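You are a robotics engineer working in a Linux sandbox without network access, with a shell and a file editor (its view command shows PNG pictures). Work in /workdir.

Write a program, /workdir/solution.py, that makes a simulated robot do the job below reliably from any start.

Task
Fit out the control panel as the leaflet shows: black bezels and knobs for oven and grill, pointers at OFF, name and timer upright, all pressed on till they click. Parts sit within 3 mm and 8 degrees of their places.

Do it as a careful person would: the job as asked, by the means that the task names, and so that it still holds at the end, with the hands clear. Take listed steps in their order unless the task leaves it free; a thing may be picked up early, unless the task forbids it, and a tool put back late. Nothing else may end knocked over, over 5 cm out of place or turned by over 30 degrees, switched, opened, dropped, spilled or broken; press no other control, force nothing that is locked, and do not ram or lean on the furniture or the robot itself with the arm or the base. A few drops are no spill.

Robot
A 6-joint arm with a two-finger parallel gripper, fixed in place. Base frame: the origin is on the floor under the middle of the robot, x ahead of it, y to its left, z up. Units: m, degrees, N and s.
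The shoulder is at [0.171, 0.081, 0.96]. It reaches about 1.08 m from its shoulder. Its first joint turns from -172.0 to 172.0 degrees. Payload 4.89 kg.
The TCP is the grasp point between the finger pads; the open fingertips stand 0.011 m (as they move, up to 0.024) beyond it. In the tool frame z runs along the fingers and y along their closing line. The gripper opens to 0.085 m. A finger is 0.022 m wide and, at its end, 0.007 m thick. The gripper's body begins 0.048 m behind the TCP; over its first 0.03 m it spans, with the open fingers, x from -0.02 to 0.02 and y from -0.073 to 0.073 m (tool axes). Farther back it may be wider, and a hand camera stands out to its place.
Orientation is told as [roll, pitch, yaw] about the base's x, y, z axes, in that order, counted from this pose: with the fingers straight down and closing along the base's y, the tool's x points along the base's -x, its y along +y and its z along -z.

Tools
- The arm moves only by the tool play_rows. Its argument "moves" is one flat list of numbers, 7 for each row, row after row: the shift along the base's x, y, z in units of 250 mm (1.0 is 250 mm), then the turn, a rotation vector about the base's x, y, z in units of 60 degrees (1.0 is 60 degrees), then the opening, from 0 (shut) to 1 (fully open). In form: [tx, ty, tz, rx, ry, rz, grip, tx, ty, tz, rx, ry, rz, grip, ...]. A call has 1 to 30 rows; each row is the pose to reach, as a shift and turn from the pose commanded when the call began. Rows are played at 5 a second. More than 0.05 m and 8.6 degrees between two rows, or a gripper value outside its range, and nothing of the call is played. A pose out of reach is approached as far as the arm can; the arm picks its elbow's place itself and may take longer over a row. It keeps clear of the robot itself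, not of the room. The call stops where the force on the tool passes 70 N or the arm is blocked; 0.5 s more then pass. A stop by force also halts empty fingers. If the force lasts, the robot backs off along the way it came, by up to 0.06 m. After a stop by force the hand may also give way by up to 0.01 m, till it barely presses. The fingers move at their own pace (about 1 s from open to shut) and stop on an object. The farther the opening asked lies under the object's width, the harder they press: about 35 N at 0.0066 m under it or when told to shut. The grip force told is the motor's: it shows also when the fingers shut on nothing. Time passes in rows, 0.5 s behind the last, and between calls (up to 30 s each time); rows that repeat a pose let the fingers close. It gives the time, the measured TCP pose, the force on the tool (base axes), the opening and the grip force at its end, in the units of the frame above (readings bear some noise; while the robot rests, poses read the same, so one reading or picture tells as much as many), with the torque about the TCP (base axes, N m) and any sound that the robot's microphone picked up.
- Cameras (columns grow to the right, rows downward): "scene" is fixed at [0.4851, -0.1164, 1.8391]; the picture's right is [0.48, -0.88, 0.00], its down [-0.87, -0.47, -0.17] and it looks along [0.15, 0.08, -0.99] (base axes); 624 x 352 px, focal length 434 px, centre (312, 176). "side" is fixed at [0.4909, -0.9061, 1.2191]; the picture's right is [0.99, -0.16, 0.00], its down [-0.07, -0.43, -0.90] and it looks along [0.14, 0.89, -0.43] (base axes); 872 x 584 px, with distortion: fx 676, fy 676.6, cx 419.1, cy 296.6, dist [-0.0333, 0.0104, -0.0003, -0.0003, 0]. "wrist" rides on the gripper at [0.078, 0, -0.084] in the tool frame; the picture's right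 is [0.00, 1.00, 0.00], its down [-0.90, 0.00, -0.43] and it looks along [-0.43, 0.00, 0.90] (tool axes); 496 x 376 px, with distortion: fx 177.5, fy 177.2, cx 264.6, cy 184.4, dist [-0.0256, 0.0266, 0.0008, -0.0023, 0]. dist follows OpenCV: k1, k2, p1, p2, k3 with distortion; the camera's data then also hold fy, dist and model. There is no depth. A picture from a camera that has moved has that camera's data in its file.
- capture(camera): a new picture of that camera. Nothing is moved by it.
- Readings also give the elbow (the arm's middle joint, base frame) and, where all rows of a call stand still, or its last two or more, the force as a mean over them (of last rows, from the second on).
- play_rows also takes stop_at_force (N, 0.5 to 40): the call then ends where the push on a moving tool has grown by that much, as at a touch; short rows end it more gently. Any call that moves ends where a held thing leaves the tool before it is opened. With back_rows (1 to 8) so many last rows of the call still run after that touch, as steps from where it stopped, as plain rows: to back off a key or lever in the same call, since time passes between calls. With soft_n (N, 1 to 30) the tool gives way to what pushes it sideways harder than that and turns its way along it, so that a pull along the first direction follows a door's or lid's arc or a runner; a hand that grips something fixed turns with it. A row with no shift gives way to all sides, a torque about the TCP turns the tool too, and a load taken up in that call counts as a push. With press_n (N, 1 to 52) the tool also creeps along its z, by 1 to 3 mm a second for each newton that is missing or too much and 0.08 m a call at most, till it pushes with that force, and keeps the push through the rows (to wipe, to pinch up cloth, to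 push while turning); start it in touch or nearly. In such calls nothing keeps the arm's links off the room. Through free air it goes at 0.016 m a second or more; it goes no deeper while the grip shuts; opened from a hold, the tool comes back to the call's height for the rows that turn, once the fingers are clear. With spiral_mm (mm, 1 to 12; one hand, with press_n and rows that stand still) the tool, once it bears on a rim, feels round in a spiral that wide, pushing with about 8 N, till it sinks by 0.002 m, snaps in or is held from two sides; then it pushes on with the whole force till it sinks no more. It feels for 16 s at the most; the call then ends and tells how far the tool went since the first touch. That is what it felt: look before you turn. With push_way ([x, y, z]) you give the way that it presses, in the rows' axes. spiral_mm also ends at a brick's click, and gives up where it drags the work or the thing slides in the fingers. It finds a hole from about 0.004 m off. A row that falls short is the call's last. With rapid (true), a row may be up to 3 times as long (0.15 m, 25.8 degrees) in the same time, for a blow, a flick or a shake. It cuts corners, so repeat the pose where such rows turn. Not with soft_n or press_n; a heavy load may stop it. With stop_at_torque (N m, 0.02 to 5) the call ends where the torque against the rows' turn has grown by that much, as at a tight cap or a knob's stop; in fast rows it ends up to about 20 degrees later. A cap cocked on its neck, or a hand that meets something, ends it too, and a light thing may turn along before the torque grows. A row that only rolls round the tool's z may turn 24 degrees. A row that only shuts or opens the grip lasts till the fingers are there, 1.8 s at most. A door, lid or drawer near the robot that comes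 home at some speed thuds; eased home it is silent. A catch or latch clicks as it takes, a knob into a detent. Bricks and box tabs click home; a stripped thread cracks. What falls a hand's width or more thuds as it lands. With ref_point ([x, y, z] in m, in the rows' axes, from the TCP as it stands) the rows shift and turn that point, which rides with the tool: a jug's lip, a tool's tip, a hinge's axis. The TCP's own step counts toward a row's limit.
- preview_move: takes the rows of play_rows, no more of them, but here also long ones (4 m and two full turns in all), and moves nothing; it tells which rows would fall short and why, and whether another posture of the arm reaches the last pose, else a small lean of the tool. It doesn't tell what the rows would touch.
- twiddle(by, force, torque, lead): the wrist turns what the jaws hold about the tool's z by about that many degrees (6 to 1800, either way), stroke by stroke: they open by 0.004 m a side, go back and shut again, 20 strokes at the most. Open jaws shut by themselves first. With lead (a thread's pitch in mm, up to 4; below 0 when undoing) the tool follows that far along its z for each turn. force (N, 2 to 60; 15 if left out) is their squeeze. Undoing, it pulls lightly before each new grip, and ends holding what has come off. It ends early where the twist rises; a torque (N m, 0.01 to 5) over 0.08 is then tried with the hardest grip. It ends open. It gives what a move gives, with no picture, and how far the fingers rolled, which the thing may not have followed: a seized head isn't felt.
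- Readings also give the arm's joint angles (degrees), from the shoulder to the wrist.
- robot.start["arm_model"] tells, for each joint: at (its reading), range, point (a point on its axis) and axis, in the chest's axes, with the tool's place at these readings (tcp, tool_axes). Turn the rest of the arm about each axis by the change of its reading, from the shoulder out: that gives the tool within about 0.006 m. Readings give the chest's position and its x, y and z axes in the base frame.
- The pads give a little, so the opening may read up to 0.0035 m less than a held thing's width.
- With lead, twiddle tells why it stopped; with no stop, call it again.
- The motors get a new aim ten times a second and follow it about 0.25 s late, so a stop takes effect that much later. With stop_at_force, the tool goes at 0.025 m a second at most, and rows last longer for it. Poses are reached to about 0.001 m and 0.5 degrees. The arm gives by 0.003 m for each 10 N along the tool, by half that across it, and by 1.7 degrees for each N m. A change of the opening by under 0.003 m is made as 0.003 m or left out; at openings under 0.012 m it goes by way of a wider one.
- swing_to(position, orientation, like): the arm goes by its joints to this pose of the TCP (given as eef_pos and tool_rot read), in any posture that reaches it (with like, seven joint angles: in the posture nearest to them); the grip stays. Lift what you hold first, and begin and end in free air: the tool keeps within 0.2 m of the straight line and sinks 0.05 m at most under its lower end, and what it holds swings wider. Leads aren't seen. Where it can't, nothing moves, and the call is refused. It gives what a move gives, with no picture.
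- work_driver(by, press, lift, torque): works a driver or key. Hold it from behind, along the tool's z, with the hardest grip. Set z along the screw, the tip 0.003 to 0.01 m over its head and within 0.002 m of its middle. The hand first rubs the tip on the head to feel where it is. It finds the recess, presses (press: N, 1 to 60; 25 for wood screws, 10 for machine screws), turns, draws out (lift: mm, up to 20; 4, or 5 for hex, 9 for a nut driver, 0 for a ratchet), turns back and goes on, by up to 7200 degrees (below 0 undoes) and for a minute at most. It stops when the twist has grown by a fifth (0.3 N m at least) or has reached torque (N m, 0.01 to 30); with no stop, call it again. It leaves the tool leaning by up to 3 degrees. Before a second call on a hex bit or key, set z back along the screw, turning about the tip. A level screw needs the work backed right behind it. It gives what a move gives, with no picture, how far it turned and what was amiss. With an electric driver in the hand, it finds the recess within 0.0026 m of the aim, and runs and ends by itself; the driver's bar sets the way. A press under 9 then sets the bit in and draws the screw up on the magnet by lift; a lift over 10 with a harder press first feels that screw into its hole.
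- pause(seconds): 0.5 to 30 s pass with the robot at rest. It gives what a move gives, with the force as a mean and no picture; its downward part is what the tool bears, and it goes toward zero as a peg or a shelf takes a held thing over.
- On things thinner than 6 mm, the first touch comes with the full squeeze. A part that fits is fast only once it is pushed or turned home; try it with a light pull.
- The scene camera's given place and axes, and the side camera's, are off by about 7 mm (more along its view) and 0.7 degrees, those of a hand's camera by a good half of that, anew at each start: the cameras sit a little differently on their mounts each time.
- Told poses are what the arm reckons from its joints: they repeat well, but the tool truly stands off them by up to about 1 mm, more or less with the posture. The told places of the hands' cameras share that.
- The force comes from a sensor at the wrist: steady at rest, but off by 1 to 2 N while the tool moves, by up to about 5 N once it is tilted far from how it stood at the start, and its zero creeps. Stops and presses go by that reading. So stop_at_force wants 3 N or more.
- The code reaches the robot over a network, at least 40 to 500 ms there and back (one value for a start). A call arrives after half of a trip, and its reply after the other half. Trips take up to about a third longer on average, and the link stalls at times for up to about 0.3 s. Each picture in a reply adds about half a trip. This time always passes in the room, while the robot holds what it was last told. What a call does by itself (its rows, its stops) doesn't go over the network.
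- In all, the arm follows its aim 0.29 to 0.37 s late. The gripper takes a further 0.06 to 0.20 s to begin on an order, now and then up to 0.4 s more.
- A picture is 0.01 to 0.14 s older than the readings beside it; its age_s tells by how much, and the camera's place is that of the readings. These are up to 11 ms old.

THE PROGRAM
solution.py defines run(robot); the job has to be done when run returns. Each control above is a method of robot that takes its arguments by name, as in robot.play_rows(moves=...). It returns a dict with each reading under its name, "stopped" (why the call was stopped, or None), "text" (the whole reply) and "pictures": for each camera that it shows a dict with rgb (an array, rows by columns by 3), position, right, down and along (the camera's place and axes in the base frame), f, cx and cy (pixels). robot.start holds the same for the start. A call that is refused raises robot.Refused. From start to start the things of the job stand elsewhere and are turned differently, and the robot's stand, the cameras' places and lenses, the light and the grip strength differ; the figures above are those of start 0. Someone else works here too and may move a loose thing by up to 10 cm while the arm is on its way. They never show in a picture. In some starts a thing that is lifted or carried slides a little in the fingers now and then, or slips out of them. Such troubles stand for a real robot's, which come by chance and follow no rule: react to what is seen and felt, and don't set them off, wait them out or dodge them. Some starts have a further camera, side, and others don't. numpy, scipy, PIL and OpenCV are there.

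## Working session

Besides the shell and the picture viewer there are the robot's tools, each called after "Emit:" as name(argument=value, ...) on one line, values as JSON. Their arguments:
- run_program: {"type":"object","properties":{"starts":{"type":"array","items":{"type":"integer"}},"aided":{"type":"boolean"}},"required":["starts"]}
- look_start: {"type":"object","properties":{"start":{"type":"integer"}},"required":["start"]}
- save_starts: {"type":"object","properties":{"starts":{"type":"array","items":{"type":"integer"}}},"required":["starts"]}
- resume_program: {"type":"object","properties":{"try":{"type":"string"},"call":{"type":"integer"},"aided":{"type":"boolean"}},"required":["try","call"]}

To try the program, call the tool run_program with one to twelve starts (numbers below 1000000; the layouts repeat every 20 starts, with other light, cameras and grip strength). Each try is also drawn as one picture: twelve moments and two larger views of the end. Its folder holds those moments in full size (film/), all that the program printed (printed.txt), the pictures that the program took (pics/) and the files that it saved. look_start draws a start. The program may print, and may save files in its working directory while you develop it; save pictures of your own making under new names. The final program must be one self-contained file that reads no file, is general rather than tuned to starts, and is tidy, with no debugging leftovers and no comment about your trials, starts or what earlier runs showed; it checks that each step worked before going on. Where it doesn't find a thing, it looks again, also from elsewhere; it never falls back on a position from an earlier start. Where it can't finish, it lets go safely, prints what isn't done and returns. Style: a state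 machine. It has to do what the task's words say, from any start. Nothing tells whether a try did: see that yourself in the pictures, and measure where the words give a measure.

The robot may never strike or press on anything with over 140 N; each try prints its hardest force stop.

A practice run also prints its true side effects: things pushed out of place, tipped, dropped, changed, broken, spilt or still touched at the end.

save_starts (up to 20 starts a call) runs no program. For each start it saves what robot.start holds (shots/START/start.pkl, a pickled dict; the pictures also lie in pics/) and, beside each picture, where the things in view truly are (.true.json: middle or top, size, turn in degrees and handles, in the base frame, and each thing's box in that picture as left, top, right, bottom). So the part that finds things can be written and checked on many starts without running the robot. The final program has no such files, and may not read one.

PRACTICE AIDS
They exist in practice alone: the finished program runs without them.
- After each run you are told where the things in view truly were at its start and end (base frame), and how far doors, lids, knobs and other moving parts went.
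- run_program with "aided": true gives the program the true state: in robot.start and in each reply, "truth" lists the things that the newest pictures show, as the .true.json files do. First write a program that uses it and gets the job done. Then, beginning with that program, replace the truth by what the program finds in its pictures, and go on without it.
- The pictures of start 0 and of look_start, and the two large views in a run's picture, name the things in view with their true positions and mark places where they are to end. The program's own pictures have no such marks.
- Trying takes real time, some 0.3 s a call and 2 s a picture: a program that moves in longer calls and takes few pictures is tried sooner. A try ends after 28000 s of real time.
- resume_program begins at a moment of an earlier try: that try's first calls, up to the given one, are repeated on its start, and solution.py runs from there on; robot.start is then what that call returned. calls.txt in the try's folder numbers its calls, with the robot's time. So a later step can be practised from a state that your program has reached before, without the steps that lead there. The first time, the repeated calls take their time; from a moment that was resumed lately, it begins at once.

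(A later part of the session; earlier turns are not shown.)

```bash
cd /workdir && cat src/55_search.py src/50_closeup.py
```

```text
# ---------------------------------------------------------------- finding the parts

@dataclass(eq=False)
class Part:
    """A part as it was found: how well its colours and edges agree with the pictures, and what else is known."""

    kind: Kind
    pose: np.ndarray
    colour: float = 0.0
    edges: float = 0.0
    score: float = 0.0
    level: bool = False     # it lies in one of its rests
    legible: bool = True    # its lettering, if it has any, was read
    first_view: int = 0     # it has been in this place since that picture
    failures: int = 0

    @property
    def middle(self):
        return apply(self.pose, self.kind.middle)

    @property
    def convincing(self):
        clear = self.colour > 0.15 and self.edges > 0.15 + 4 * self.kind.radius and self.colour + self.edges > 0.55
        return clear and self.score > 0.25 * self.kind.radius ** 2


def shapes_of(parts):
    return [(part.kind, part.pose) for part in parts]


def fitted(closeup, kind, poses, **options):
    """The best of the parts that these poses settle into."""
    poses = np.array([closeup.align(kind, pose, **options) for pose in poses])
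    return max((Part(kind, *values) for values in zip(poses, *closeup.match(kind, poses))), key=lambda part: part.score)


def ground_heights(things, grid):
    """Heights of the things under the points of a level grid."""
    eye = (grid[0, 0] + grid[-1, -1]) / 2 + 100 * UP
    return np.maximum(eye[2] - 100 * render(things, eye, grid - eye)[0], TABLE_TOP)


def ground_under(things, point):
    """Height of the first surface met on the way down from just over a point."""
    start = point + 0.012 * UP
    return start[2] - min(shape.cast(apply(inverse(pose), start), -pose[2:3, :3])[0][0] for shape, pose in things)


def differ(kind, a, b):
    """About how far the points of a part lie apart between two poses, leaving aside turns that don't show."""
    points = kind.corners if kind.twins else kind.middle + np.outer((-1, 1), UP) * kind.radius
    return min(np.linalg.norm(apply(a @ twin, points) - apply(b, points), axis=1).max()
               for twin in kind.twins or [np.eye(4)])


def spun_level(pose):
    """A round part's pose turned about its own axis so that its x is level and its y points upward."""
    x = np.cross(UP, pose[:3, 2])
    x = unit(x) if np.linalg.norm(x) > 1e-6 else pose[:3, 0]
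    return pose_of(pose[:3, 3], np.column_stack([x, np.cross(pose[:3, 2], x), pose[:3, 2]]))


def settled(closeup, part, fixtures):
    """The part in one of its rests on the ground under it, if the pictures bear that out."""
    kind, ground = part.kind, ground_under(fixtures, part.middle)
    rotation = (part.pose if kind.twins else spun_level(part.pose))[:3, :3]
    poses = []
    for up in unit(np.array(sorted({*kind.rests, FACE_UP, FACE_DOWN}), float)):
        tilt = angle_between(rotation @ up, UP)
        if tilt < 45:
            poses += kind.resting(turn(np.cross(rotation @ up, UP), tilt) @ rotation)
    poses = [shifted(pose, (*part.middle[:2], ground)) for pose in poses]
    poses = [pose for pose in poses if abs(apply(pose, kind.middle)[2] - part.middle[2]) < 4 * MM]
    level = fitted(closeup, kind, poses, freedom=np.eye(6)[[0, 1, 5]]) if poses else None
    if level and level.score > 0.88 * part.score and level.edges > 0.88 * part.edges:
        return replace(level, level=True, legible=part.legible)
    return part


@cache
def face_pattern(kind, step):
    """The lettering of a part as a picture whose rows run along its y."""
    half = (kind.corners.max(0)[:2] - 3.5 * MM) / step
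    pattern = np.zeros(2 * np.round(half[::-1]).astype(int) + 1, np.float32)
    for text, left, right, bottom, top, shade in kind.lettering:
        drawn = cv2.putText(np.zeros((120, 900), np.uint8), text, (10, 90), cv2.FONT_HERSHEY_SIMPLEX, 2.5, 255, 8)
        x, y, width, height = cv2.boundingRect(drawn)
        (x0, y0), (x1, y1) = np.round(np.array([(left, bottom), (right, top)]) * MM / step + half + 0.5).astype(int)
        letters = cv2.resize(drawn[y:y + height, x:x + width][::-1], (x1 - x0, y1 - y0), interpolation=cv2.INTER_AREA)
        pattern[y0:y1, x0:x1] = shade * np.float32(letters)
    return cv2.GaussianBlur(pattern, (0, 0), 0.7 * MM / step)


def lettering_match(views, kind, pose, step=0.4 * MM):
    """How well the face of a part in this pose shows its lettering, or None where no view sees that face."""
    pattern = face_pattern(kind, step)
    face = pose @ pose_of((0, 0, kind.corners[:, 2].max()))
    grid = plane_grid(face, *(np.array(pattern.shape[::-1]) // 2 + 4) * step, step)
    matches, weights = [], []
    for view in views:
        ray = view.camera[:3, 3] - face[:3, 3]
        colours, seen = view.sample(grid)
        if seen.mean() > 0.95 and unit(ray) @ face[:3, 2] > 0.25:
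            matches.append(cv2.matchTemplate(np.float32(colours[..., :2]).sum(-1), pattern, cv2.TM_CCOEFF_NORMED).max())
            weights.append(unit(ray) @ face[:3, 2] / (ray @ ray))
    return np.average(matches, weights=weights) if matches else None


def read_lettering(views, part):
    """The part turned the way its lettering shows; a face that can't be seen counts for more than a blank one."""
    kind = part.kind
    poses = [part.pose @ twin for twin in kind.twins]
    matches = [lettering_match(views, kind, pose) for pose in poses]
    second, best = np.argsort([0.27 if match is None else match for match in matches])[-2:]
    legible = (matches[best] or 0) > max(0.4, (matches[second] or 0) + 0.08)
    return replace(part, pose=poses[best], legible=legible)


def identify(views, spot, kinds, fixtures, others, felt, guess=None):
    """The part that best accounts for what shows at a spot, or None."""
    views = best_views(views, spot, fixtures)
    if len(views) < 3:
        return None
    closeup = Closeup(views, spot, 0.085, fixtures + shapes_of(others), felt)
    rough = []
    for kind in kinds:
        step, reach = max(3 * MM, kind.radius / 6), kind.radius * 0.8 + 6 * MM
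        grid = plane_grid(pose_of(spot), reach, reach, step)
        near = np.linalg.norm(grid - spot, axis=-1) < reach + MM
        heights = ground_heights(fixtures, grid)
        usual, lowest = cv2.blur(heights, (3, 3)), cv2.erode(heights, np.ones((5, 5), np.uint8))
        places = [np.column_stack([grid[some][:, :2], level[some]])
                  for level, some in ((usual, near), (lowest, near & (lowest < usual - 0.008)))]
        poses, scores = closeup.scan(kind, np.vstack(places))
        seeds = []
        for pose in poses[np.argsort(-closeup.match(kind, poses)[2])]:
            if len(seeds) < 8 and all(differ(kind, pose, seed) > 0.6 * kind.radius for seed in seeds):
                seeds.append(pose)
        rough.append((scores.max(), kind, seeds))
    enough = 0.45 * max(score for score, _, _ in rough)
    parts = [fitted(closeup, kind, closeup.climb(kind, seeds)) for score, kind, seeds in rough if score > max(enough, 0)]
    if guess:
        parts.append(fitted(closeup, guess.kind, [guess.pose]))
    part = max((part for part in parts if part.convincing), key=lambda part: part.score, default=None)
    if part and part.kind.lettering:
        part = read_lettering(views, part)
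        part = replace(fitted(closeup, part.kind, [part.pose]), legible=part.legible)
    return part and settled(closeup, part, fixtures)


def unexplained(views, grid, things, felt):
    """Evidence for each material of the parts at the points of a grid, from the views that look down on them."""
    total, count = np.zeros(grid.shape[:2] + (WOOD,), np.float32), np.full(grid.shape[:2] + (1,), 1e-6, np.float32)
    for view in views:
        rays = grid - view.camera[:3, 3]
        colours, seen = view.sample(grid)
        weights = np.maximum(-unit(rays)[..., 2] - 0.6, 0) ** 3 * seen
        some = weights > 0
        if some.any():
            ground = render(things, view.camera[:3, 3], rays)[1]
            total[some] += part_evidence(np.float32(colours[some]), ground[some], felt).clip(0) * weights[some, None]
            count[..., 0] += weights
    return total / count


def find_parts(views, grid, kinds, fixtures, others, felt):
    """The parts of these kinds that show over a grid on the table, beside the fixtures and the other parts."""
    step = np.linalg.norm(grid[0, 1] - grid[0, 0])
    known = fixtures + shapes_of(others)
    evidence = np.max([unexplained(views, grid + rise * UP, known, felt) for rise in (0.012, 0.028, 0.046)], 0)
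    evidence = cv2.GaussianBlur(evidence, (0, 0), 2.5 * MM / step) - cv2.GaussianBlur(evidence, (0, 0), 20 * MM / step)
    evidence[..., [RED, ORANGE]] *= 1.5
    parts, misses = [], 0
    while evidence.max() > 0.15 and misses < 25:
        cell = np.unravel_index(evidence.argmax(), evidence.shape)[:2]
        spot, here = grid[cell].copy(), evidence[cell].copy()
        evidence[np.linalg.norm((grid - spot)[..., :2], axis=-1) < 10 * MM] = 0
        spot[2] = ground_heights(fixtures, plane_grid(pose_of(spot), 8 * MM, 8 * MM, 8 * MM)).min() + 0.012
        candidates = [kind for kind in kinds if max(here[solid.material] for solid in kind.solids) > 0.4 * here.max()]
        part = identify(views, spot, candidates, fixtures, others + parts, felt) if candidates else None
        if part and not part.level:
            part = identify(views, part.middle, kinds, fixtures, others + parts, felt, guess=part)
        if part is None:
            misses += 1
            continue
        parts.append(part)
        covered = np.uint8(ground_heights(shapes_of([part]), grid) > TABLE_TOP)
        evidence[cv2.dilate(covered, np.ones((2 * round(6 * MM / step) + 1,) * 2, np.uint8)) > 0] = 0
    return parts


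# ---------------------------------------------------------------- fitting a shape to several pictures

def best_views(views, centre, fixtures, count=6):
    """The views that see a spot past the fixtures, from near by and from different sides."""
    patch = plane_grid(pose_of(centre + 5 * MM * UP), 0.015, 0.015, 0.0075)
    rays = np.array([view.camera[:3, 3] for view in views])[:, None] - patch.reshape(-1, 3)
    clear = np.array([view.sample(patch)[1].ravel() for view in views])
    for shape, pose in fixtures:
        for solid in shape.solids[:2]:
            clear &= np.isinf(shape.cast(apply(inverse(pose), patch.reshape(-1, 3)), rays @ pose[:3, :3], [solid])[0])
    directions, chosen = unit(rays.mean(1)), []
    quality = clear.mean(1) ** 2 * np.maximum(directions[:, 2] - 0.3, 0) / (rays.mean(1) ** 2).sum(1)
    floor = 0.12 * quality.max()
    while len(chosen) < count and quality.max() > floor:
        best = quality.argmax()
        chosen.append(views[best])
        quality *= np.minimum(np.linalg.norm(directions - directions[best], axis=1) / 0.4, 1)
    return chosen


class Closeup:
    """Square pinhole pictures of one spot, cut from several views, and what known things hide in them."""

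    def __init__(self, views, centre, radius, things, felt, scale=0.8 * MM):
        self.scale, self.felt = scale, felt
        self.eyes = np.array([view.camera[:3, 3] for view in views])
        self.axes = np.array([frame_along(centre - eye).T for eye in self.eyes])
        layers, matrices = [], []
        for view, eye, facing in zip(views, self.eyes, np.swapaxes(self.axes, 1, 2)):
            grid = plane_grid(pose_of(centre, facing), radius, radius, scale)
            self.size, distance = len(grid), np.linalg.norm(centre - eye)
            lens = np.array([[distance / scale, 0, self.size // 2], [0, distance / scale, self.size // 2], [0, 0, 1]])
            matrices.append(lens @ inverse(pose_of(eye, facing))[:3])
            colours, seen = view.sample(grid)
            depth, material = render(things, eye, grid - eye)
            seen[[0, -1]] = seen[:, [0, -1]] = False
            layers.append((colours.astype(np.float32), depth * distance * seen, material))
        self.matrices = np.array(matrices)
        self.colours, self.depth, self.ground = (np.concatenate(layer) for layer in zip(*layers))
        self.shades, self.first_rows = np.sqrt(self.colours), np.arange(len(views)) * self.size

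    def locate(self, matrices, points):
        """Pixels in the stacked pictures of points given per view, their flat indices, and which are in sight."""
        image = points @ np.swapaxes(matrices[..., :3], -1, -2) + matrices[..., None, :, 3]
        pixels = np.clip(image[..., :2] / image[..., 2:], 0, self.size - 1)
        pixels[..., 1] += self.first_rows[:, None]
        index = (pixels[..., 1] + 0.5).astype(np.int32) * self.size + (pixels[..., 0] + 0.5).astype(np.int32)
        return pixels, index, image[..., 2] < self.depth.take(index) + 3 * MM

    @cached_property
    def evidence(self):
        return cv2.GaussianBlur(part_evidence(self.colours, self.ground, self.felt), (0, 0), 0.7)

    @cached_property
    def grain(self):
        """Direction (as a doubled angle) and clearness of the edges that no known thing accounts for."""
        dx, dy = (cv2.Sobel(self.shades, -1, *order, scale=1 / 8) for order in ((1, 0), (0, 1)))
        grain = np.stack([(dy * dy - dx * dx).sum(-1), -2 * (dx * dy).sum(-1)], -1)
        grain /= (dx * dx + dy * dy).sum(-1, keepdims=True) + 0.25
        known = cv2.morphologyEx(self.ground, cv2.MORPH_GRADIENT, np.ones((3, 3), np.uint8)) > 0
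        grain[known] *= 0.3
        return cv2.GaussianBlur(grain, (0, 0), 0.8)

    def match(self, kind, poses, stride=1):
        """For each pose: how well the colours and the edges agree (-1 to 1), and their sum in square metres."""
        aspect = kind.seen_from(poses, self.eyes)
        matrices = self.matrices @ poses[:, None]
        edges, tangents, faces, materials = (kind.aspects[i][aspect, stride // 2::stride] for i in (0, 1, 3, 4))
        lengths, areas = kind.aspects[2][aspect], kind.aspects[5][aspect]
        _, index, faces_seen = self.locate(matrices, faces)
        colour = (self.evidence.take(index * WOOD + materials.astype(np.int32)) * faces_seen).mean(-1)
        _, index, edges_seen = self.locate(matrices, edges)
        x, y = np.moveaxis(tangents @ np.swapaxes(self.axes[:, :2] @ poses[:, None, :3, :3], -1, -2), -1, 0)
        grain = self.grain.reshape(-1, 2)[index]
        edge = ((grain[..., 0] * (x * x - y * y) + grain[..., 1] * 2 * x * y) / (x * x + y * y + 0.02) * edges_seen).mean(-1)
        return (colour.sum(-1) / np.maximum(faces_seen.mean(-1).sum(-1), 0.2),
                edge.sum(-1) / np.maximum(edges_seen.mean(-1).sum(-1), 0.2),
                (colour * areas + 2.5 * MM * (edge - 0.1 * edges_seen.mean(-1)) * lengths).mean(-1))

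    def scan(self, kind, places):
        """For each way of lying, the pose at the place where its colours fit best, and how well they do."""
        centre = places.mean(0)
        poses = shifted(kind.lying, centre)
        aspect = kind.seen_from(poses, self.eyes)
        faces, materials, areas = kind.aspects[3][aspect, ::2], kind.aspects[4][aspect, ::2], kind.aspects[5][aspect]
        index = self.locate(self.matrices @ poses[:, None], faces)[1] * WOOD + materials.astype(np.int32)
        moves = self.locate(self.matrices, np.vstack([centre, places]))[1] * WOOD
        scores = np.array([(self.evidence.take(index + move[:, None], mode="clip").mean(-1) * areas).mean(-1)
                           for move in (moves[:, 1:] - moves[:, :1]).T])
        return shifted(kind.lying, places[scores.argmax(0)]), scores.max(0)

    def climb(self, kind, poses, rounds=5):
        """Improve each of some rough poses by a random search."""
        random = np.random.default_rng(0)
        for spread in 0.72 ** np.arange(rounds):
            steps = random.normal(size=(len(poses), 56, 6)) * spread * np.repeat([3.5 * MM, 0.25], 3)
            steps[:, 0] = 0
            trials = np.concatenate([nudged(pose, kind.middle, some) for pose, some in zip(poses, steps)])
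            best = np.argsort(-self.match(kind, trials, 3)[2].reshape(len(poses), -1))[:, :5]
            poses = [nudged(pose, kind.middle, np.average(some[picks], 0, (5, 3, 2, 1, 1)))
                     for pose, some, picks in zip(poses, steps, best)]
        return poses

    def find_edges(self, shape, pose, reach):
        """For each edge sample: pixels from it to the likeliest edge in the picture, a weight, and the
        pixels it moves per shift and turn of the shape."""
        aspect = shape.seen_from(pose, self.eyes)
        points, tangents, lengths = (column[aspect] for column in shape.aspects[:3])
        points, tangents = points @ pose[:3, :3].T + pose[:3, 3], tangents @ pose[:3, :3].T
        pixels, _, in_sight = self.locate(self.matrices, points)
        moved = np.stack([self.locate(self.matrices, points + 1e-4 * axis)[0] - pixels for axis in np.eye(3)], -1) / 1e-4
        along = unit((moved @ tangents[..., None])[..., 0])
        normal = np.stack([along[..., 1], -along[..., 0]], -1)
        per_shift = (normal[..., None, :] @ moved)[..., 0, :]
        steps = np.arange(-2 * reach - 2, 2 * reach + 2.1, 0.5)
        across = (pixels[..., None, :] + steps[:, None] * normal[..., None, :]).reshape(-1, len(steps), 2)
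        profile = cv2.remap(self.shades, across.astype(np.float32), None, cv2.INTER_LINEAR)
        slope = np.linalg.norm(profile[:, 2:] - profile[:, :-2], axis=-1)
        before, peak, after = slope[:, :-2], slope[:, 1:-1], slope[:, 2:]
        offsets = steps[2:-2] + 0.25 * (after - before) / np.maximum(2 * peak - before - after, 1e-6)
        merit = (peak >= before) * (peak > after) * peak / (peak + 0.6) * np.exp(-0.5 * (offsets / reach) ** 2)
        best = merit.argmax(1)[:, None]
        offsets, peak, merit = (np.take_along_axis(a, best, 1).reshape(in_sight.shape) for a in (offsets, peak, merit))
        weights = merit * peak / (peak + 0.6) * in_sight * lengths[:, None] / (self.scale * shape.EDGE_SAMPLES)
        arms = points - apply(pose, shape.middle)
        return offsets.ravel(), weights.ravel(), np.concatenate([per_shift, np.cross(arms, per_shift)], -1).reshape(-1, 6)

    def align(self, shape, pose, reaches=(3, 2, 2, 1.5, 1.5, 1, 1, 1), freedom=np.eye(6)):
        """Move a shape till its edges lie on those in the pictures, along the rows of `freedom` (shift, turn)."""
        damping = np.diag([1.0] * 3 + [shape.radius ** 2] * 3) * 0.3 / self.scale ** 2
        for reach in reaches:
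            offsets, weights, rates = self.find_edges(shape, pose, reach)
            rates = rates @ freedom.T
            step = np.zeros(len(freedom))
            for spread in (2 * reach, reach, reach / 2):
                robust = rates.T * (weights / (1 + ((offsets - rates @ step) / spread) ** 2))
                step = np.linalg.solve(robust @ rates + freedom @ damping @ freedom.T, robust @ offsets)
            pose = nudged(pose, shape.middle, step @ freedom)
        return pose


def nudged(pose, pivot, steps):
    """A pose shifted and turned about its point `pivot` by one or many six-vectors in the base frame."""
    rotation = Rotation.from_rotvec(steps[..., 3:]).as_matrix() @ pose[:3, :3]
    return pose_of(apply(pose, pivot) + steps[..., :3] - rotation @ pivot, rotation)
```

```bash
cd /workdir && cat lg.sh; for s in 40 42 45 49 52 58; do echo == $s; cat runs/010_start$s/printed.txt | cut -c1-200 | head -30; done; grep -h -c spiral_mm runs/010_start*/log.txt
```

```text
# lg.sh run from to : log between sim times
awk -v a=$2 -v b=$3 '/^[0-9]+s cpu/{t=$1+0} t>=a&&t<=b' runs/$1/log.txt | sed -E "s/stopped in row ([0-9]+): the force on the tool changed.*/TOUCH/; s/; the commanded.*//; s/ mm along the panel//; s/'stop_at_force': /f/; s/\| ft_torque.*//" | grep -v '^    time_s' | cut -c1-${W:-190}
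== 40
2s cpu1 SURVEY 
657s cpu162 GIVE_BACK brass bezel at 20
1252s cpu243 GIVE_BACK brass knob at -190
1367s cpu255 LEAVE 
undone [] tries [2, 2, 2, 1, 1, 1, 1, 2, 2, 1, 1, 2, 1, 1, 1, 1, 1, 1, 2, 2] rss 491
== 42
1s cpu1 SURVEY 
890s cpu171 LEAVE 
undone [] tries [1, 1, 1, 2, 1, 1, 1, 1, 1, 1, 1, 2, 1, 1, 1, 1, 1, 1, 1, 2] rss 395
== 45
2s cpu1 SURVEY 
973s cpu190 LEAVE 
undone [] tries [1, 1, 2, 1, 2, 1, 1, 1, 1, 1, 1, 1, 1, 1, 2, 1, 1, 1, 1, 2] rss 412
== 49
3s cpu1 SURVEY 
80s cpu55 SEARCH button at 105
126s cpu67 SEARCH button at 105
152s cpu80 SEARCH button at 105
178s cpu94 SEARCH button at 105
207s cpu106 SEARCH button at 105
234s cpu119 SEARCH button at 105
260s cpu133 SEARCH button at 105
288s cpu146 SEARCH button at 105
315s cpu162 SEARCH button at 105
344s cpu175 SEARCH button at 105
371s cpu188 SEARCH button at 105
396s cpu201 SEARCH button at 105
425s cpu215 SEARCH button at 105
452s cpu227 SEARCH button at 105
479s cpu241 SEARCH button at 105
507s cpu255 SEARCH button at 105
624s cpu282 SEARCH orange lamp at 190
645s cpu296 SEARCH orange lamp at 190
673s cpu312 SEARCH orange lamp at 190
703s cpu326 SEARCH orange lamp at 190
731s cpu341 SEARCH orange lamp at 190
761s cpu357 SEARCH orange lamp at 190
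792s cpu372 SEARCH orange lamp at 190
822s cpu387 SEARCH orange lamp at 190
851s cpu403 SEARCH orange lamp at 190
879s cpu418 SEARCH orange lamp at 190
909s cpu433 SEARCH orange lamp at 190
939s cpu448 SEARCH orange lamp at 190
967s cpu465 SEARCH orange lamp at 190
== 52
1s cpu1 SURVEY 
221s cpu58 SEARCH timer at 105
235s cpu63 SURVEY timer at 105
320s cpu87 SURVEY timer at 105
421s cpu113 SURVEY timer at 105
728s cpu175 SEARCH name plate at -120
842s cpu207 SEARCH name plate at -120
1457s cpu292 SEARCH brass knob at -190
1605s cpu308 LEAVE 
undone ['timer at 105 mm along the panel', 'timer frame at 105 mm along the panel'] tries [1, 16, 1, 2, 6, 1, 1, 1, 1, 1, 1, 1, 0, 1, 1, 1, 1, 1, 2, 2] rss 484
== 58
2s cpu1 SURVEY 
633s cpu193 GIVE_BACK brass bezel at -120
635s cpu193 SEARCH brass bezel at -120
992s cpu248 GIVE_BACK brass knob at -50
1024s cpu255 SEARCH brass knob at -50
1097s cpu271 SEARCH brass knob at -120
1224s cpu289 GIVE_BACK brass knob at -260
1294s cpu296 LEAVE 
undone [] tries [1, 4, 1, 1, 1, 1, 1, 1, 1, 2, 1, 2, 1, 1, 1, 1, 3, 2, 1, 3] rss 494
9
1
3
4
7
11
```

```bash
cd /workdir && for s in 40 42 45 52 58; do echo == $s; awk '/cpu/{st=$0} /spiral_mm/{print st " :: " $0}' runs/010_start$s/log.txt | sed 's/ mm along the panel//; s/press_n.: 10, .//' | cut -c1-230; done
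```

```text
== 40
285s cpu106 INSERT timer at 105 ::     call 6 {'spiral_mm': 4} err (-0.10 0.70 -10.4) 0.51 F (-0.60 -0.10 0.80) w 30.0 stopped in row 6: it sank and bears again, or is held from two sides; the commanded pose is now the measured on
454s cpu138 INSERT name plate at -120 ::     call 6 {'spiral_mm': 4} err (0.90 0.60 -5.2) 1.5 F (2.9 -0.10 4.3) w 80.0 
618s cpu162 INSERT brass bezel at 20 ::     call 6 {'spiral_mm': 4} err (1.6 0.50 -0.40) 1.2 F (-7.2 0.90 8.7) w 52.0 
618s cpu162 INSERT brass bezel at 20 ::     call 6 {'spiral_mm': 8} err (-2.3 -1.2 0.90) 5.2 F (3.2 4.2 6.3) w 52.0 
1056s cpu222 INSERT black knob at 190 ::     call 6 {'spiral_mm': 4} err (1.5 0.70 -8.4) 0.88 F (0.00 -0.30 0.20) w 12.8 stopped in row 6: it sank and bears again, or is held from two sides; the commanded pose is now the measured 
1096s cpu226 INSERT brass knob at 20 ::     call 6 {'spiral_mm': 4} err (0.90 0.90 -5.3) 1.0 F (-0.40 -0.80 1.1) w 12.8 stopped in row 6: it sank and bears again, or is held from two sides; the commanded pose is now the measured o
1177s cpu237 INSERT brass knob at -120 ::     call 6 {'spiral_mm': 4} err (-0.70 -0.40 -4.1) 0.85 F (1.3 0.70 -1.2) w 12.8 stopped in row 6: it sank and bears again, or is held from two sides; the commanded pose is now the measure
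1225s cpu243 INSERT brass knob at -190 ::     call 6 {'spiral_mm': 4} err (-1.2 -0.30 -8.9) 1.2 F (0.30 0.60 0.60) w 12.8 stopped in row 6: it sank and bears again, or is held from two sides; the commanded pose is now the measured
1225s cpu243 INSERT brass knob at -190 ::     call 6 {'spiral_mm': 8} err (0.40 0.40 -0.40) 0.30 F (0.90 1.1 5.7) w 12.8 
== 42
812s cpu167 INSERT brass knob at -190 ::     call 6 {'spiral_mm': 4} err (0.60 -0.70 -7.3) 0.37 F (-0.70 0.70 1.7) w 36.0 stopped in row 6: it sank and bears again, or is held from two sides; the commanded pose is now the measured
== 45
214s cpu72 INSERT red lamp at 260 ::     call 6 {'spiral_mm': 4} err (1.1 -2.8 -5.8) 0.18 F (-0.30 -1.5 5.5) w 14.9 stopped in row 6: it sank and bears again, or is held from two sides; the commanded pose is now the measured one
781s cpu172 INSERT brass knob at 20 ::     call 6 {'spiral_mm': 4} err (-0.30 0.00 -6.3) 0.64 F (1.1 -0.70 1.5) w 12.7 stopped in row 6: it sank and bears again, or is held from two sides; the commanded pose is now the measured on
888s cpu184 INSERT brass knob at -190 ::     call 6 {'spiral_mm': 4} err (1.3 -0.70 -6.2) 1.0 F (-7.4 1.0 8.8) w 12.7 
== 52
140s cpu49 INSERT button at 105 ::     call 6 {'spiral_mm': 4} err (-1.1 0.00 -5.5) 1.1 F (0.70 -1.2 0.30) w 20.9 stopped in row 6: it sank and bears again, or is held from two sides; the commanded pose is now the measured one
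188s cpu58 INSERT timer at 105 ::     call 6 {'spiral_mm': 4} err (0.50 0.30 -0.10) 1.9 F (-5.0 4.2 6.7) w 29.9 
188s cpu58 INSERT timer at 105 ::     call 6 {'spiral_mm': 8} err (-4.8 0.30 4.1) 6.8 F (0.00 -0.60 -0.10) w 0.00 stopped in row 6: the held thing left the tool; the commanded pose is now the measured one
660s cpu157 INSERT orange lamp at 190 ::     call 6 {'spiral_mm': 4} err (0.80 -0.50 -6.2) 0.62 F (-1.9 -0.80 0.40) w 14.8 stopped in row 6: it sank and bears again, or is held from two sides; the commanded pose is now the measure
893s cpu216 INSERT name plate at -120 ::     call 6 {'spiral_mm': 4} err (1.9 -0.60 -6.8) 0.49 F (-1.7 0.00 1.3) w 79.9 stopped in row 6: it sank and bears again, or is held from two sides; the commanded pose is now the measured o
1306s cpu272 INSERT black knob at 190 ::     call 6 {'spiral_mm': 4} err (0.60 -0.70 -8.5) 0.88 F (-0.70 0.50 1.2) w 35.6 stopped in row 6: it sank and bears again, or is held from two sides; the commanded pose is now the measured
1505s cpu301 INSERT brass knob at -190 ::     call 6 {'spiral_mm': 4} err (0.70 -0.20 -6.2) 1.2 F (-6.1 -6.5 7.8) w 13.0 
== 58
342s cpu143 INSERT red lamp at 260 ::     call 6 {'spiral_mm': 4} err (-1.3 1.3 -7.6) 0.49 F (1.3 0.30 1.6) w 14.8 stopped in row 6: it sank and bears again, or is held from two sides; the commanded pose is now the measured one
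595s cpu188 INSERT brass bezel at -50 ::     call 6 {'spiral_mm': 4} err (1.3 -0.10 -3.2) 0.47 F (-1.5 1.5 0.60) w 52.5 stopped in row 6: it sank and bears again, or is held from two sides; the commanded pose is now the measured o
851s cpu234 INSERT black knob at 260 ::     call 6 {'spiral_mm': 4} err (-0.80 0.60 -3.3) 1.3 F (0.60 0.80 1.1) w 12.7 stopped in row 6: it sank and bears again, or is held from two sides; the commanded pose is now the measured on
924s cpu244 INSERT brass knob at 20 ::     call 6 {'spiral_mm': 4} err (1.3 0.70 -4.0) 2.5 F (0.10 0.50 1.1) w 12.7 stopped in row 6: it sank and bears again, or is held from two sides; the commanded pose is now the measured one
966s cpu248 INSERT brass knob at -50 ::     call 6 {'spiral_mm': 4} err (-0.60 0.30 -2.2) 1.0 F (0.70 1.5 0.30) w 12.7 stopped in row 6: it sank and bears again, or is held from two sides; the commanded pose is now the measured on
966s cpu248 INSERT brass knob at -50 ::     call 6 {'spiral_mm': 8} err (1.4 0.60 -1.4) 0.92 F (-13.2 1.8 9.1) w 12.7 
1059s cpu266 INSERT brass knob at -50 ::     call 6 {'spiral_mm': 4} err (-0.70 0.20 -5.9) 0.98 F (-0.20 0.40 0.50) w 12.7 stopped in row 6: it sank and bears again, or is held from two sides; the commanded pose is now the measure
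1132s cpu282 INSERT brass knob at -120 ::     call 6 {'spiral_mm': 4} err (-0.10 1.4 -3.5) 1.4 F (-0.10 -1.0 1.1) w 12.7 stopped in row 6: it sank and bears again, or is held from two sides; the commanded pose is now the measured 
1174s cpu285 INSERT brass knob at -190 ::     call 6 {'spiral_mm': 4} err (-0.90 -0.30 -3.1) 0.85 F (0.10 1.6 0.90) w 12.7 stopped in row 6: it sank and bears again, or is held from two sides; the commanded pose is now the measure
1211s cpu289 INSERT brass knob at -260 ::     call 6 {'spiral_mm': 4} err (1.4 1.0 -2.6) 1.2 F (-0.80 0.80 -0.20) w 12.7 stopped in row 6: it sank and bears again, or is held from two sides; the commanded pose is now the measured 
1211s cpu289 INSERT brass knob at -260 ::     call 6 {'spiral_mm': 8} err (-1.3 -0.70 0.00) 1.2 F (1.0 1.1 1.0) w 12.7 stopped in row 6: it sank and bears again, or is held from two sides; the commanded pose is now the measured on
```

```bash
cd /workdir && bash lg.sh 010_start52 690 930
```

```text
690s cpu169 GRASP name plate at -120 pinch1 cost11.5 lean0>0 open85 REST
    call 2  err (0.34 -0.12 -0.08) 0.24 F (-1.1 -1.4 0.60) w 85.3 
    call 10 {f7} err (-0.36 0.48 0.10) 0.33 F (-0.90 -2.0 -0.10) w 85.3 
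    call 1  err (0.00 0.00 0.40) 0.00 F (-0.50 -1.8 0.00) w 79.9 
704s cpu169 LIFT name plate at -120
    call 5 {f12} err (0.00 -0.20 -0.70) 0.00 F (-0.80 -1.1 -0.70) w 79.9 
706s cpu169 CARRY name plate at -120
    call 8  err (0.28 0.24 0.60) 0.10 F (-0.70 -1.7 -0.60) w 79.9 
    hand name plate 0.64 0.57 d012_hand_name_plate.png
708s cpu169 SET_DOWN name plate at -120
    call 15 {f4} err (-0.22 0.54 2.0) 0.10 F (-1.0 -0.60 0.20) w 79.9 TOUCH
    call 1  err (0.00 0.00 0.00) 0.00 F (-1.7 -1.0 0.10) w 85.3 
    call 1  err (-0.05 -0.29 -0.50) 0.00 F (-0.80 -1.2 -1.2) w 85.3 
715s cpu169 CHOOSE name plate at -120
715s cpu175 LOOK name plate at -120 rss452
    call 5  err (0.07 0.19 0.12) 0.30 F (-0.50 -1.2 -0.40) w 85.3 
    call 5  err (-0.13 -0.15 0.20) 0.24 F (-1.0 -1.0 0.00) w 85.3 
    call 8  err (-0.32 -0.53 0.55) 0.37 F (-0.90 0.60 1.2) w 85.3 
    still brass knob 0.82 0.56 1.1
    still name plate 0.83 0.75 1.5
728s cpu175 SEARCH name plate at -120
    call 9  err (0.42 0.07 -0.60) 0.37 F (-1.0 -1.0 -0.10) w 85.3 
    call 4  err (0.02 -0.23 0.40) 0.24 F (-1.1 -1.3 -0.50) w 85.3 
    call 4  err (0.02 0.27 -0.10) 0.45 F (-1.1 -1.3 0.60) w 85.3 
    call 5  err (0.32 -0.13 -0.40) 0.33 F (-1.3 -1.5 0.20) w 85.3 
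    call 4  err (-0.28 -0.13 0.20) 0.32 F (-0.80 -1.6 0.00) w 85.3 
    call 4  err (0.12 -0.13 0.00) 0.42 F (-1.3 -0.90 -0.50) w 85.3 
    still timer frame 0.83 0.71 0.42
    still brass knob 0.76 0.57 1.2
    still black knob 0.73 0.56 0.96
    still brass knob 0.82 0.55 1.6
744s cpu183 CHOOSE name plate at -120
744s cpu188 LOOK name plate at -120 rss459
    call 5  err (-0.54 0.60 -0.18) 0.31 F (-1.5 -0.60 -0.50) w 85.3 
    call 5  err (0.64 -0.37 0.60) 0.33 F (-1.4 -0.20 0.40) w 85.3 
    call 8  err (0.34 -0.08 0.05) 0.37 F (-1.1 1.3 1.1) w 85.3 
    still brass knob 0.83 0.56 1.3
    still name plate 0.82 0.75 1.4
    part name plate (762.7 -265.5 761.0) tilt 180.0 yaw 120.2 0.91 0.67 True False d013_look_name_plate.png
765s cpu195 GRASP name plate at -120 pinch1 cost9.4 lean45>45 open85 REST
    call 1  err (-0.71 0.78 -0.05) 0.21 F (-1.3 1.0 1.0) w 85.3 
    call 8 {f7} err (0.59 -0.82 -0.25) 0.20 F (-0.30 0.60 1.6) w 85.3 
    call 1  err (-0.10 0.10 0.30) 0.00 F (-0.60 0.70 1.9) w 79.9 
778s cpu195 LIFT name plate at -120
    call 5 {f12} err (0.00 0.10 -0.10) 0.00 F (-1.4 0.60 1.2) w 79.9 
780s cpu196 CARRY name plate at -120
    call 15  err (-0.08 -0.19 0.45) 0.47 F (-3.3 -1.8 -2.5) w 79.9 
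    hand name plate 0.72 0.73 d014_hand_name_plate.png
784s cpu196 SET_DOWN name plate at -120
    call 15 {f4} err (-0.08 0.11 2.3) 0.18 F (-2.9 -1.3 -1.5) w 79.9 TOUCH
    call 1  err (0.00 0.00 0.00) 0.00 F (-3.1 -1.2 -2.2) w 85.3 
    call 1  err (-0.13 0.12 -0.10) 0.10 F (-2.0 -1.8 -2.8) w 85.3 
791s cpu196 CHOOSE name plate at -120
791s cpu196 LOOK name plate at -120 rss461
    call 26  err (0.34 -0.28 0.30) 0.41 F (-1.3 -0.80 0.40) w 85.3 
    call 5  err (-0.30 0.72 -0.80) 0.22 F (-1.2 -1.2 -0.30) w 85.3 
    call 6  err (-0.41 -0.80 1.00) 0.25 F (-0.50 0.90 1.9) w 85.3 
    still brass knob 0.80 0.56 0.71
    still name plate 0.83 0.69 1.2
    part name plate (762.2 -265.7 762.0) tilt 90.0 yaw -29.8 0.81 0.68 True False d015_look_name_plate.png
803s cpu206 GRASP name plate at -120 pinch1 cost5.6 lean45>45 open85 REST
    call 2  err (0.79 0.10 -0.38) 0.14 F (-0.60 0.30 1.9) w 85.3 
    call 8 {f7} err (-0.21 0.10 -0.78) 0.14 F (-1.0 1.0 2.4) w 85.3 
    call 1  err (-0.20 -0.20 0.40) 0.10 F (-0.80 0.70 2.5) w 79.9 
819s cpu206 LIFT name plate at -120
    call 5 {f12} err (0.10 0.30 0.80) 0.10 F (-0.80 1.2 2.2) w 79.9 
821s cpu206 CARRY name plate at -120
    call 19  err (-0.35 0.23 0.43) 0.26 F (-3.1 0.20 -1.0) w 79.9 
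    hand name plate 0.03 0.59 d016_hand_name_plate.png
826s cpu206 SET_DOWN name plate at -120
    call 15 {f4} err (0.35 -0.17 0.03) 0.23 F (-2.2 0.50 0.50) w 79.9 
    call 1  err (0.00 0.10 -1.1) 0.18 F (-2.5 0.70 -0.90) w 85.3 
    call 1  err (0.00 0.10 0.10) 0.00 F (-2.9 0.10 -1.0) w 85.3 
833s cpu206 CHOOSE name plate at -120
833s cpu207 LOOK name plate at -120 rss463
    call 26  err (-0.27 0.05 0.30) 0.25 F (-0.70 -0.60 -0.20) w 85.3 
    call 4  err (0.20 0.41 -0.21) 0.38 F (-0.30 -0.90 0.10) w 85.3 
    still black knob 0.79 0.53 0.76
    still brass knob 0.73 0.49 1.3
    still name plate 0.79 0.78 3.9
842s cpu207 SEARCH name plate at -120
    call 28  err (-0.17 -1.1 -0.06) 0.35 F (-2.0 -0.20 -0.80) w 85.3 
    call 4  err (0.58 0.73 0.30) 0.32 F (-1.3 -1.1 -0.40) w 85.3 
    call 4  err (-0.52 0.73 -0.10) 0.51 F (-1.1 -0.70 0.50) w 85.3 
    call 5  err (-0.32 -0.77 0.00) 0.28 F (-0.60 -0.40 -0.10) w 85.3 
    call 4  err (0.48 0.03 0.00) 0.22 F (-1.3 -0.30 0.80) w 85.3 
    call 4  err (0.08 -0.37 0.40) 0.32 F (-1.3 -0.70 0.50) w 85.3 
    still black knob 0.85 0.50 0.64
    still brass knob 0.72 0.52 0.63
    still timer frame 0.77 0.69 1.2
    still brass knob 0.78 0.58 1.4
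861s cpu213 CHOOSE name plate at -120
861s cpu214 LOOK name plate at -120 rss463
    call 28  err (0.21 0.84 0.00) 0.32 F (-0.80 -0.90 0.60) w 85.3 
    call 4  err (-0.56 -0.04 -0.62) 0.32 F (-1.1 -1.0 0.60) w 85.3 
    still black knob 0.75 0.53 1.4
    still brass knob 0.74 0.49 1.4
    still name plate 0.81 0.78 3.5
    part name plate (714.2 -442.3 761.0) tilt 0.00 yaw 60.2 0.72 0.71 True True d017_look_name_plate.png
876s cpu215 GRASP name plate at -120 pinch1 cost1.5 lean7>8 open85 rise0.0
    call 1  err (0.26 -0.63 0.58) 0.30 F (-1.4 -0.70 1.0) w 85.3 
    call 9 {f7} err (0.06 -0.33 -0.52) 0.30 F (-1.2 -0.20 0.50) w 85.3 
    call 1  err (0.20 0.30 0.40) 0.50 F (-0.90 0.00 0.40) w 79.9 
884s cpu215 LIFT name plate at -120
    call 5 {f12} err (-0.30 0.00 -0.10) 0.00 F (-1.2 -0.60 -1.3) w 79.9 
886s cpu216 CARRY name plate at -120
    call 29  err (0.13 0.26 -0.50) 0.13 F (-2.2 -0.80 -0.10) w 79.9 
    hand name plate 0.21 0.16 d018_hand_name_plate.png
893s cpu216 INSERT name plate at -120
    call 11 {f5} err (-0.07 -0.14 10.1) 0.23 F (-1.2 -1.1 0.20) w 79.9 TOUCH
    call 6 {'press_n': 10, 'spiral_mm': 4} err (1.9 -0.60 -6.8) 0.49 F (-1.7 0.00 1.3) w 79.9 stopped in row 6: it sank and bears again, or is held from two sides
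    inserted (1.8 -0.74 3.3)
    call 1  err (0.00 -0.10 -1.0) 0.00 F (-1.2 0.20 0.50) w 85.3 
    call 1  err (-0.50 0.51 0.00) 0.00 F (-0.50 0.30 0.10) w 85.3 
903s cpu216 PRESS name plate at -120
    call 2  err (1.1 0.32 0.52) 0.16 F (-1.7 -0.40 0.60) w 24.1 
    call 8 {f4} err (0.10 -0.28 5.0) 0.21 F (-1.2 -0.80 0.50) w 0.00 TOUCH
    call 6 {'press_n': 30} err (-0.20 0.30 -1.4) 0.30 F (-5.6 -0.50 29.0) w 0.00  heard: snap
    pressed 30 (-0.10 0.02 -0.38) 1
    call 2  err (-0.10 -0.90 -18.5) 0.20 F (-1.1 -0.40 0.40) w 0.00 
911s cpu216 CHOOSE name plate at -120
911s cpu216 INSPECT black bezel at 260 rss463
    call 13  err (-0.42 0.41 0.10) 0.45 F (-1.4 -1.6 0.00) w 85.0 
    call 4  err (0.81 -0.24 -0.10) 0.14 F (-1.5 -0.20 0.30) w 85.0 
    call 4  err (-0.56 -0.19 0.40) 0.16 F (-1.3 -0.50 0.30) w 85.0 
    call 4  err (-0.12 0.26 -0.20) 0.36 F (-1.5 -0.50 -0.10) w 85.0 
    call 4  err (0.41 -0.09 -0.20) 0.23 F (-1.5 -0.20 -0.10) w 85.0 
    call 4  err (0.04 0.06 0.40) 0.32 F (-0.90 -0.40 0.70) w 85.0 
    call 4  err (-0.35 0.23 0.27) 0.29 F (-1.3 -0.50 -0.50) w 85.0 
    inspected button at 105 0.34 0.55 0.28 0.00
    inspected red lamp at 260 0.20 0.41 0.03 0.00
    inspected orange lamp at 190 0.44 0.45 0.72 0.00
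    inspected name plate at -120 0.72 0.76 0.88 0.22
928s cpu216 CHOOSE black bezel at 260
928s cpu218 LOOK black bezel at 260 rss463
    call 14  err (0.38 0.24 -0.51) 0.31 F (-1.5 -0.40 0.40) w 65.9 
    call 5  err (0.26 0.15 -0.31) 0.44 F (-1.9 -1.6 0.30) w 65.9 
    call 4  err (-0.74 -0.05 0.34) 0.34 F (-1.5 -0.60 -0.40) w 65.9 
    still black bezel 0.84 0.66 0.69
    part black bezel (663.2 166.0 756.5) tilt 0.00 yaw 111.1 0.84 0.67 True True d019_look_black_bezel.png TRUE d (0.83 -0.96 -0.50) tool (-0.88 -0.92 0.50) tilt 0 yaw -89.0 exp yaw 111.1
```

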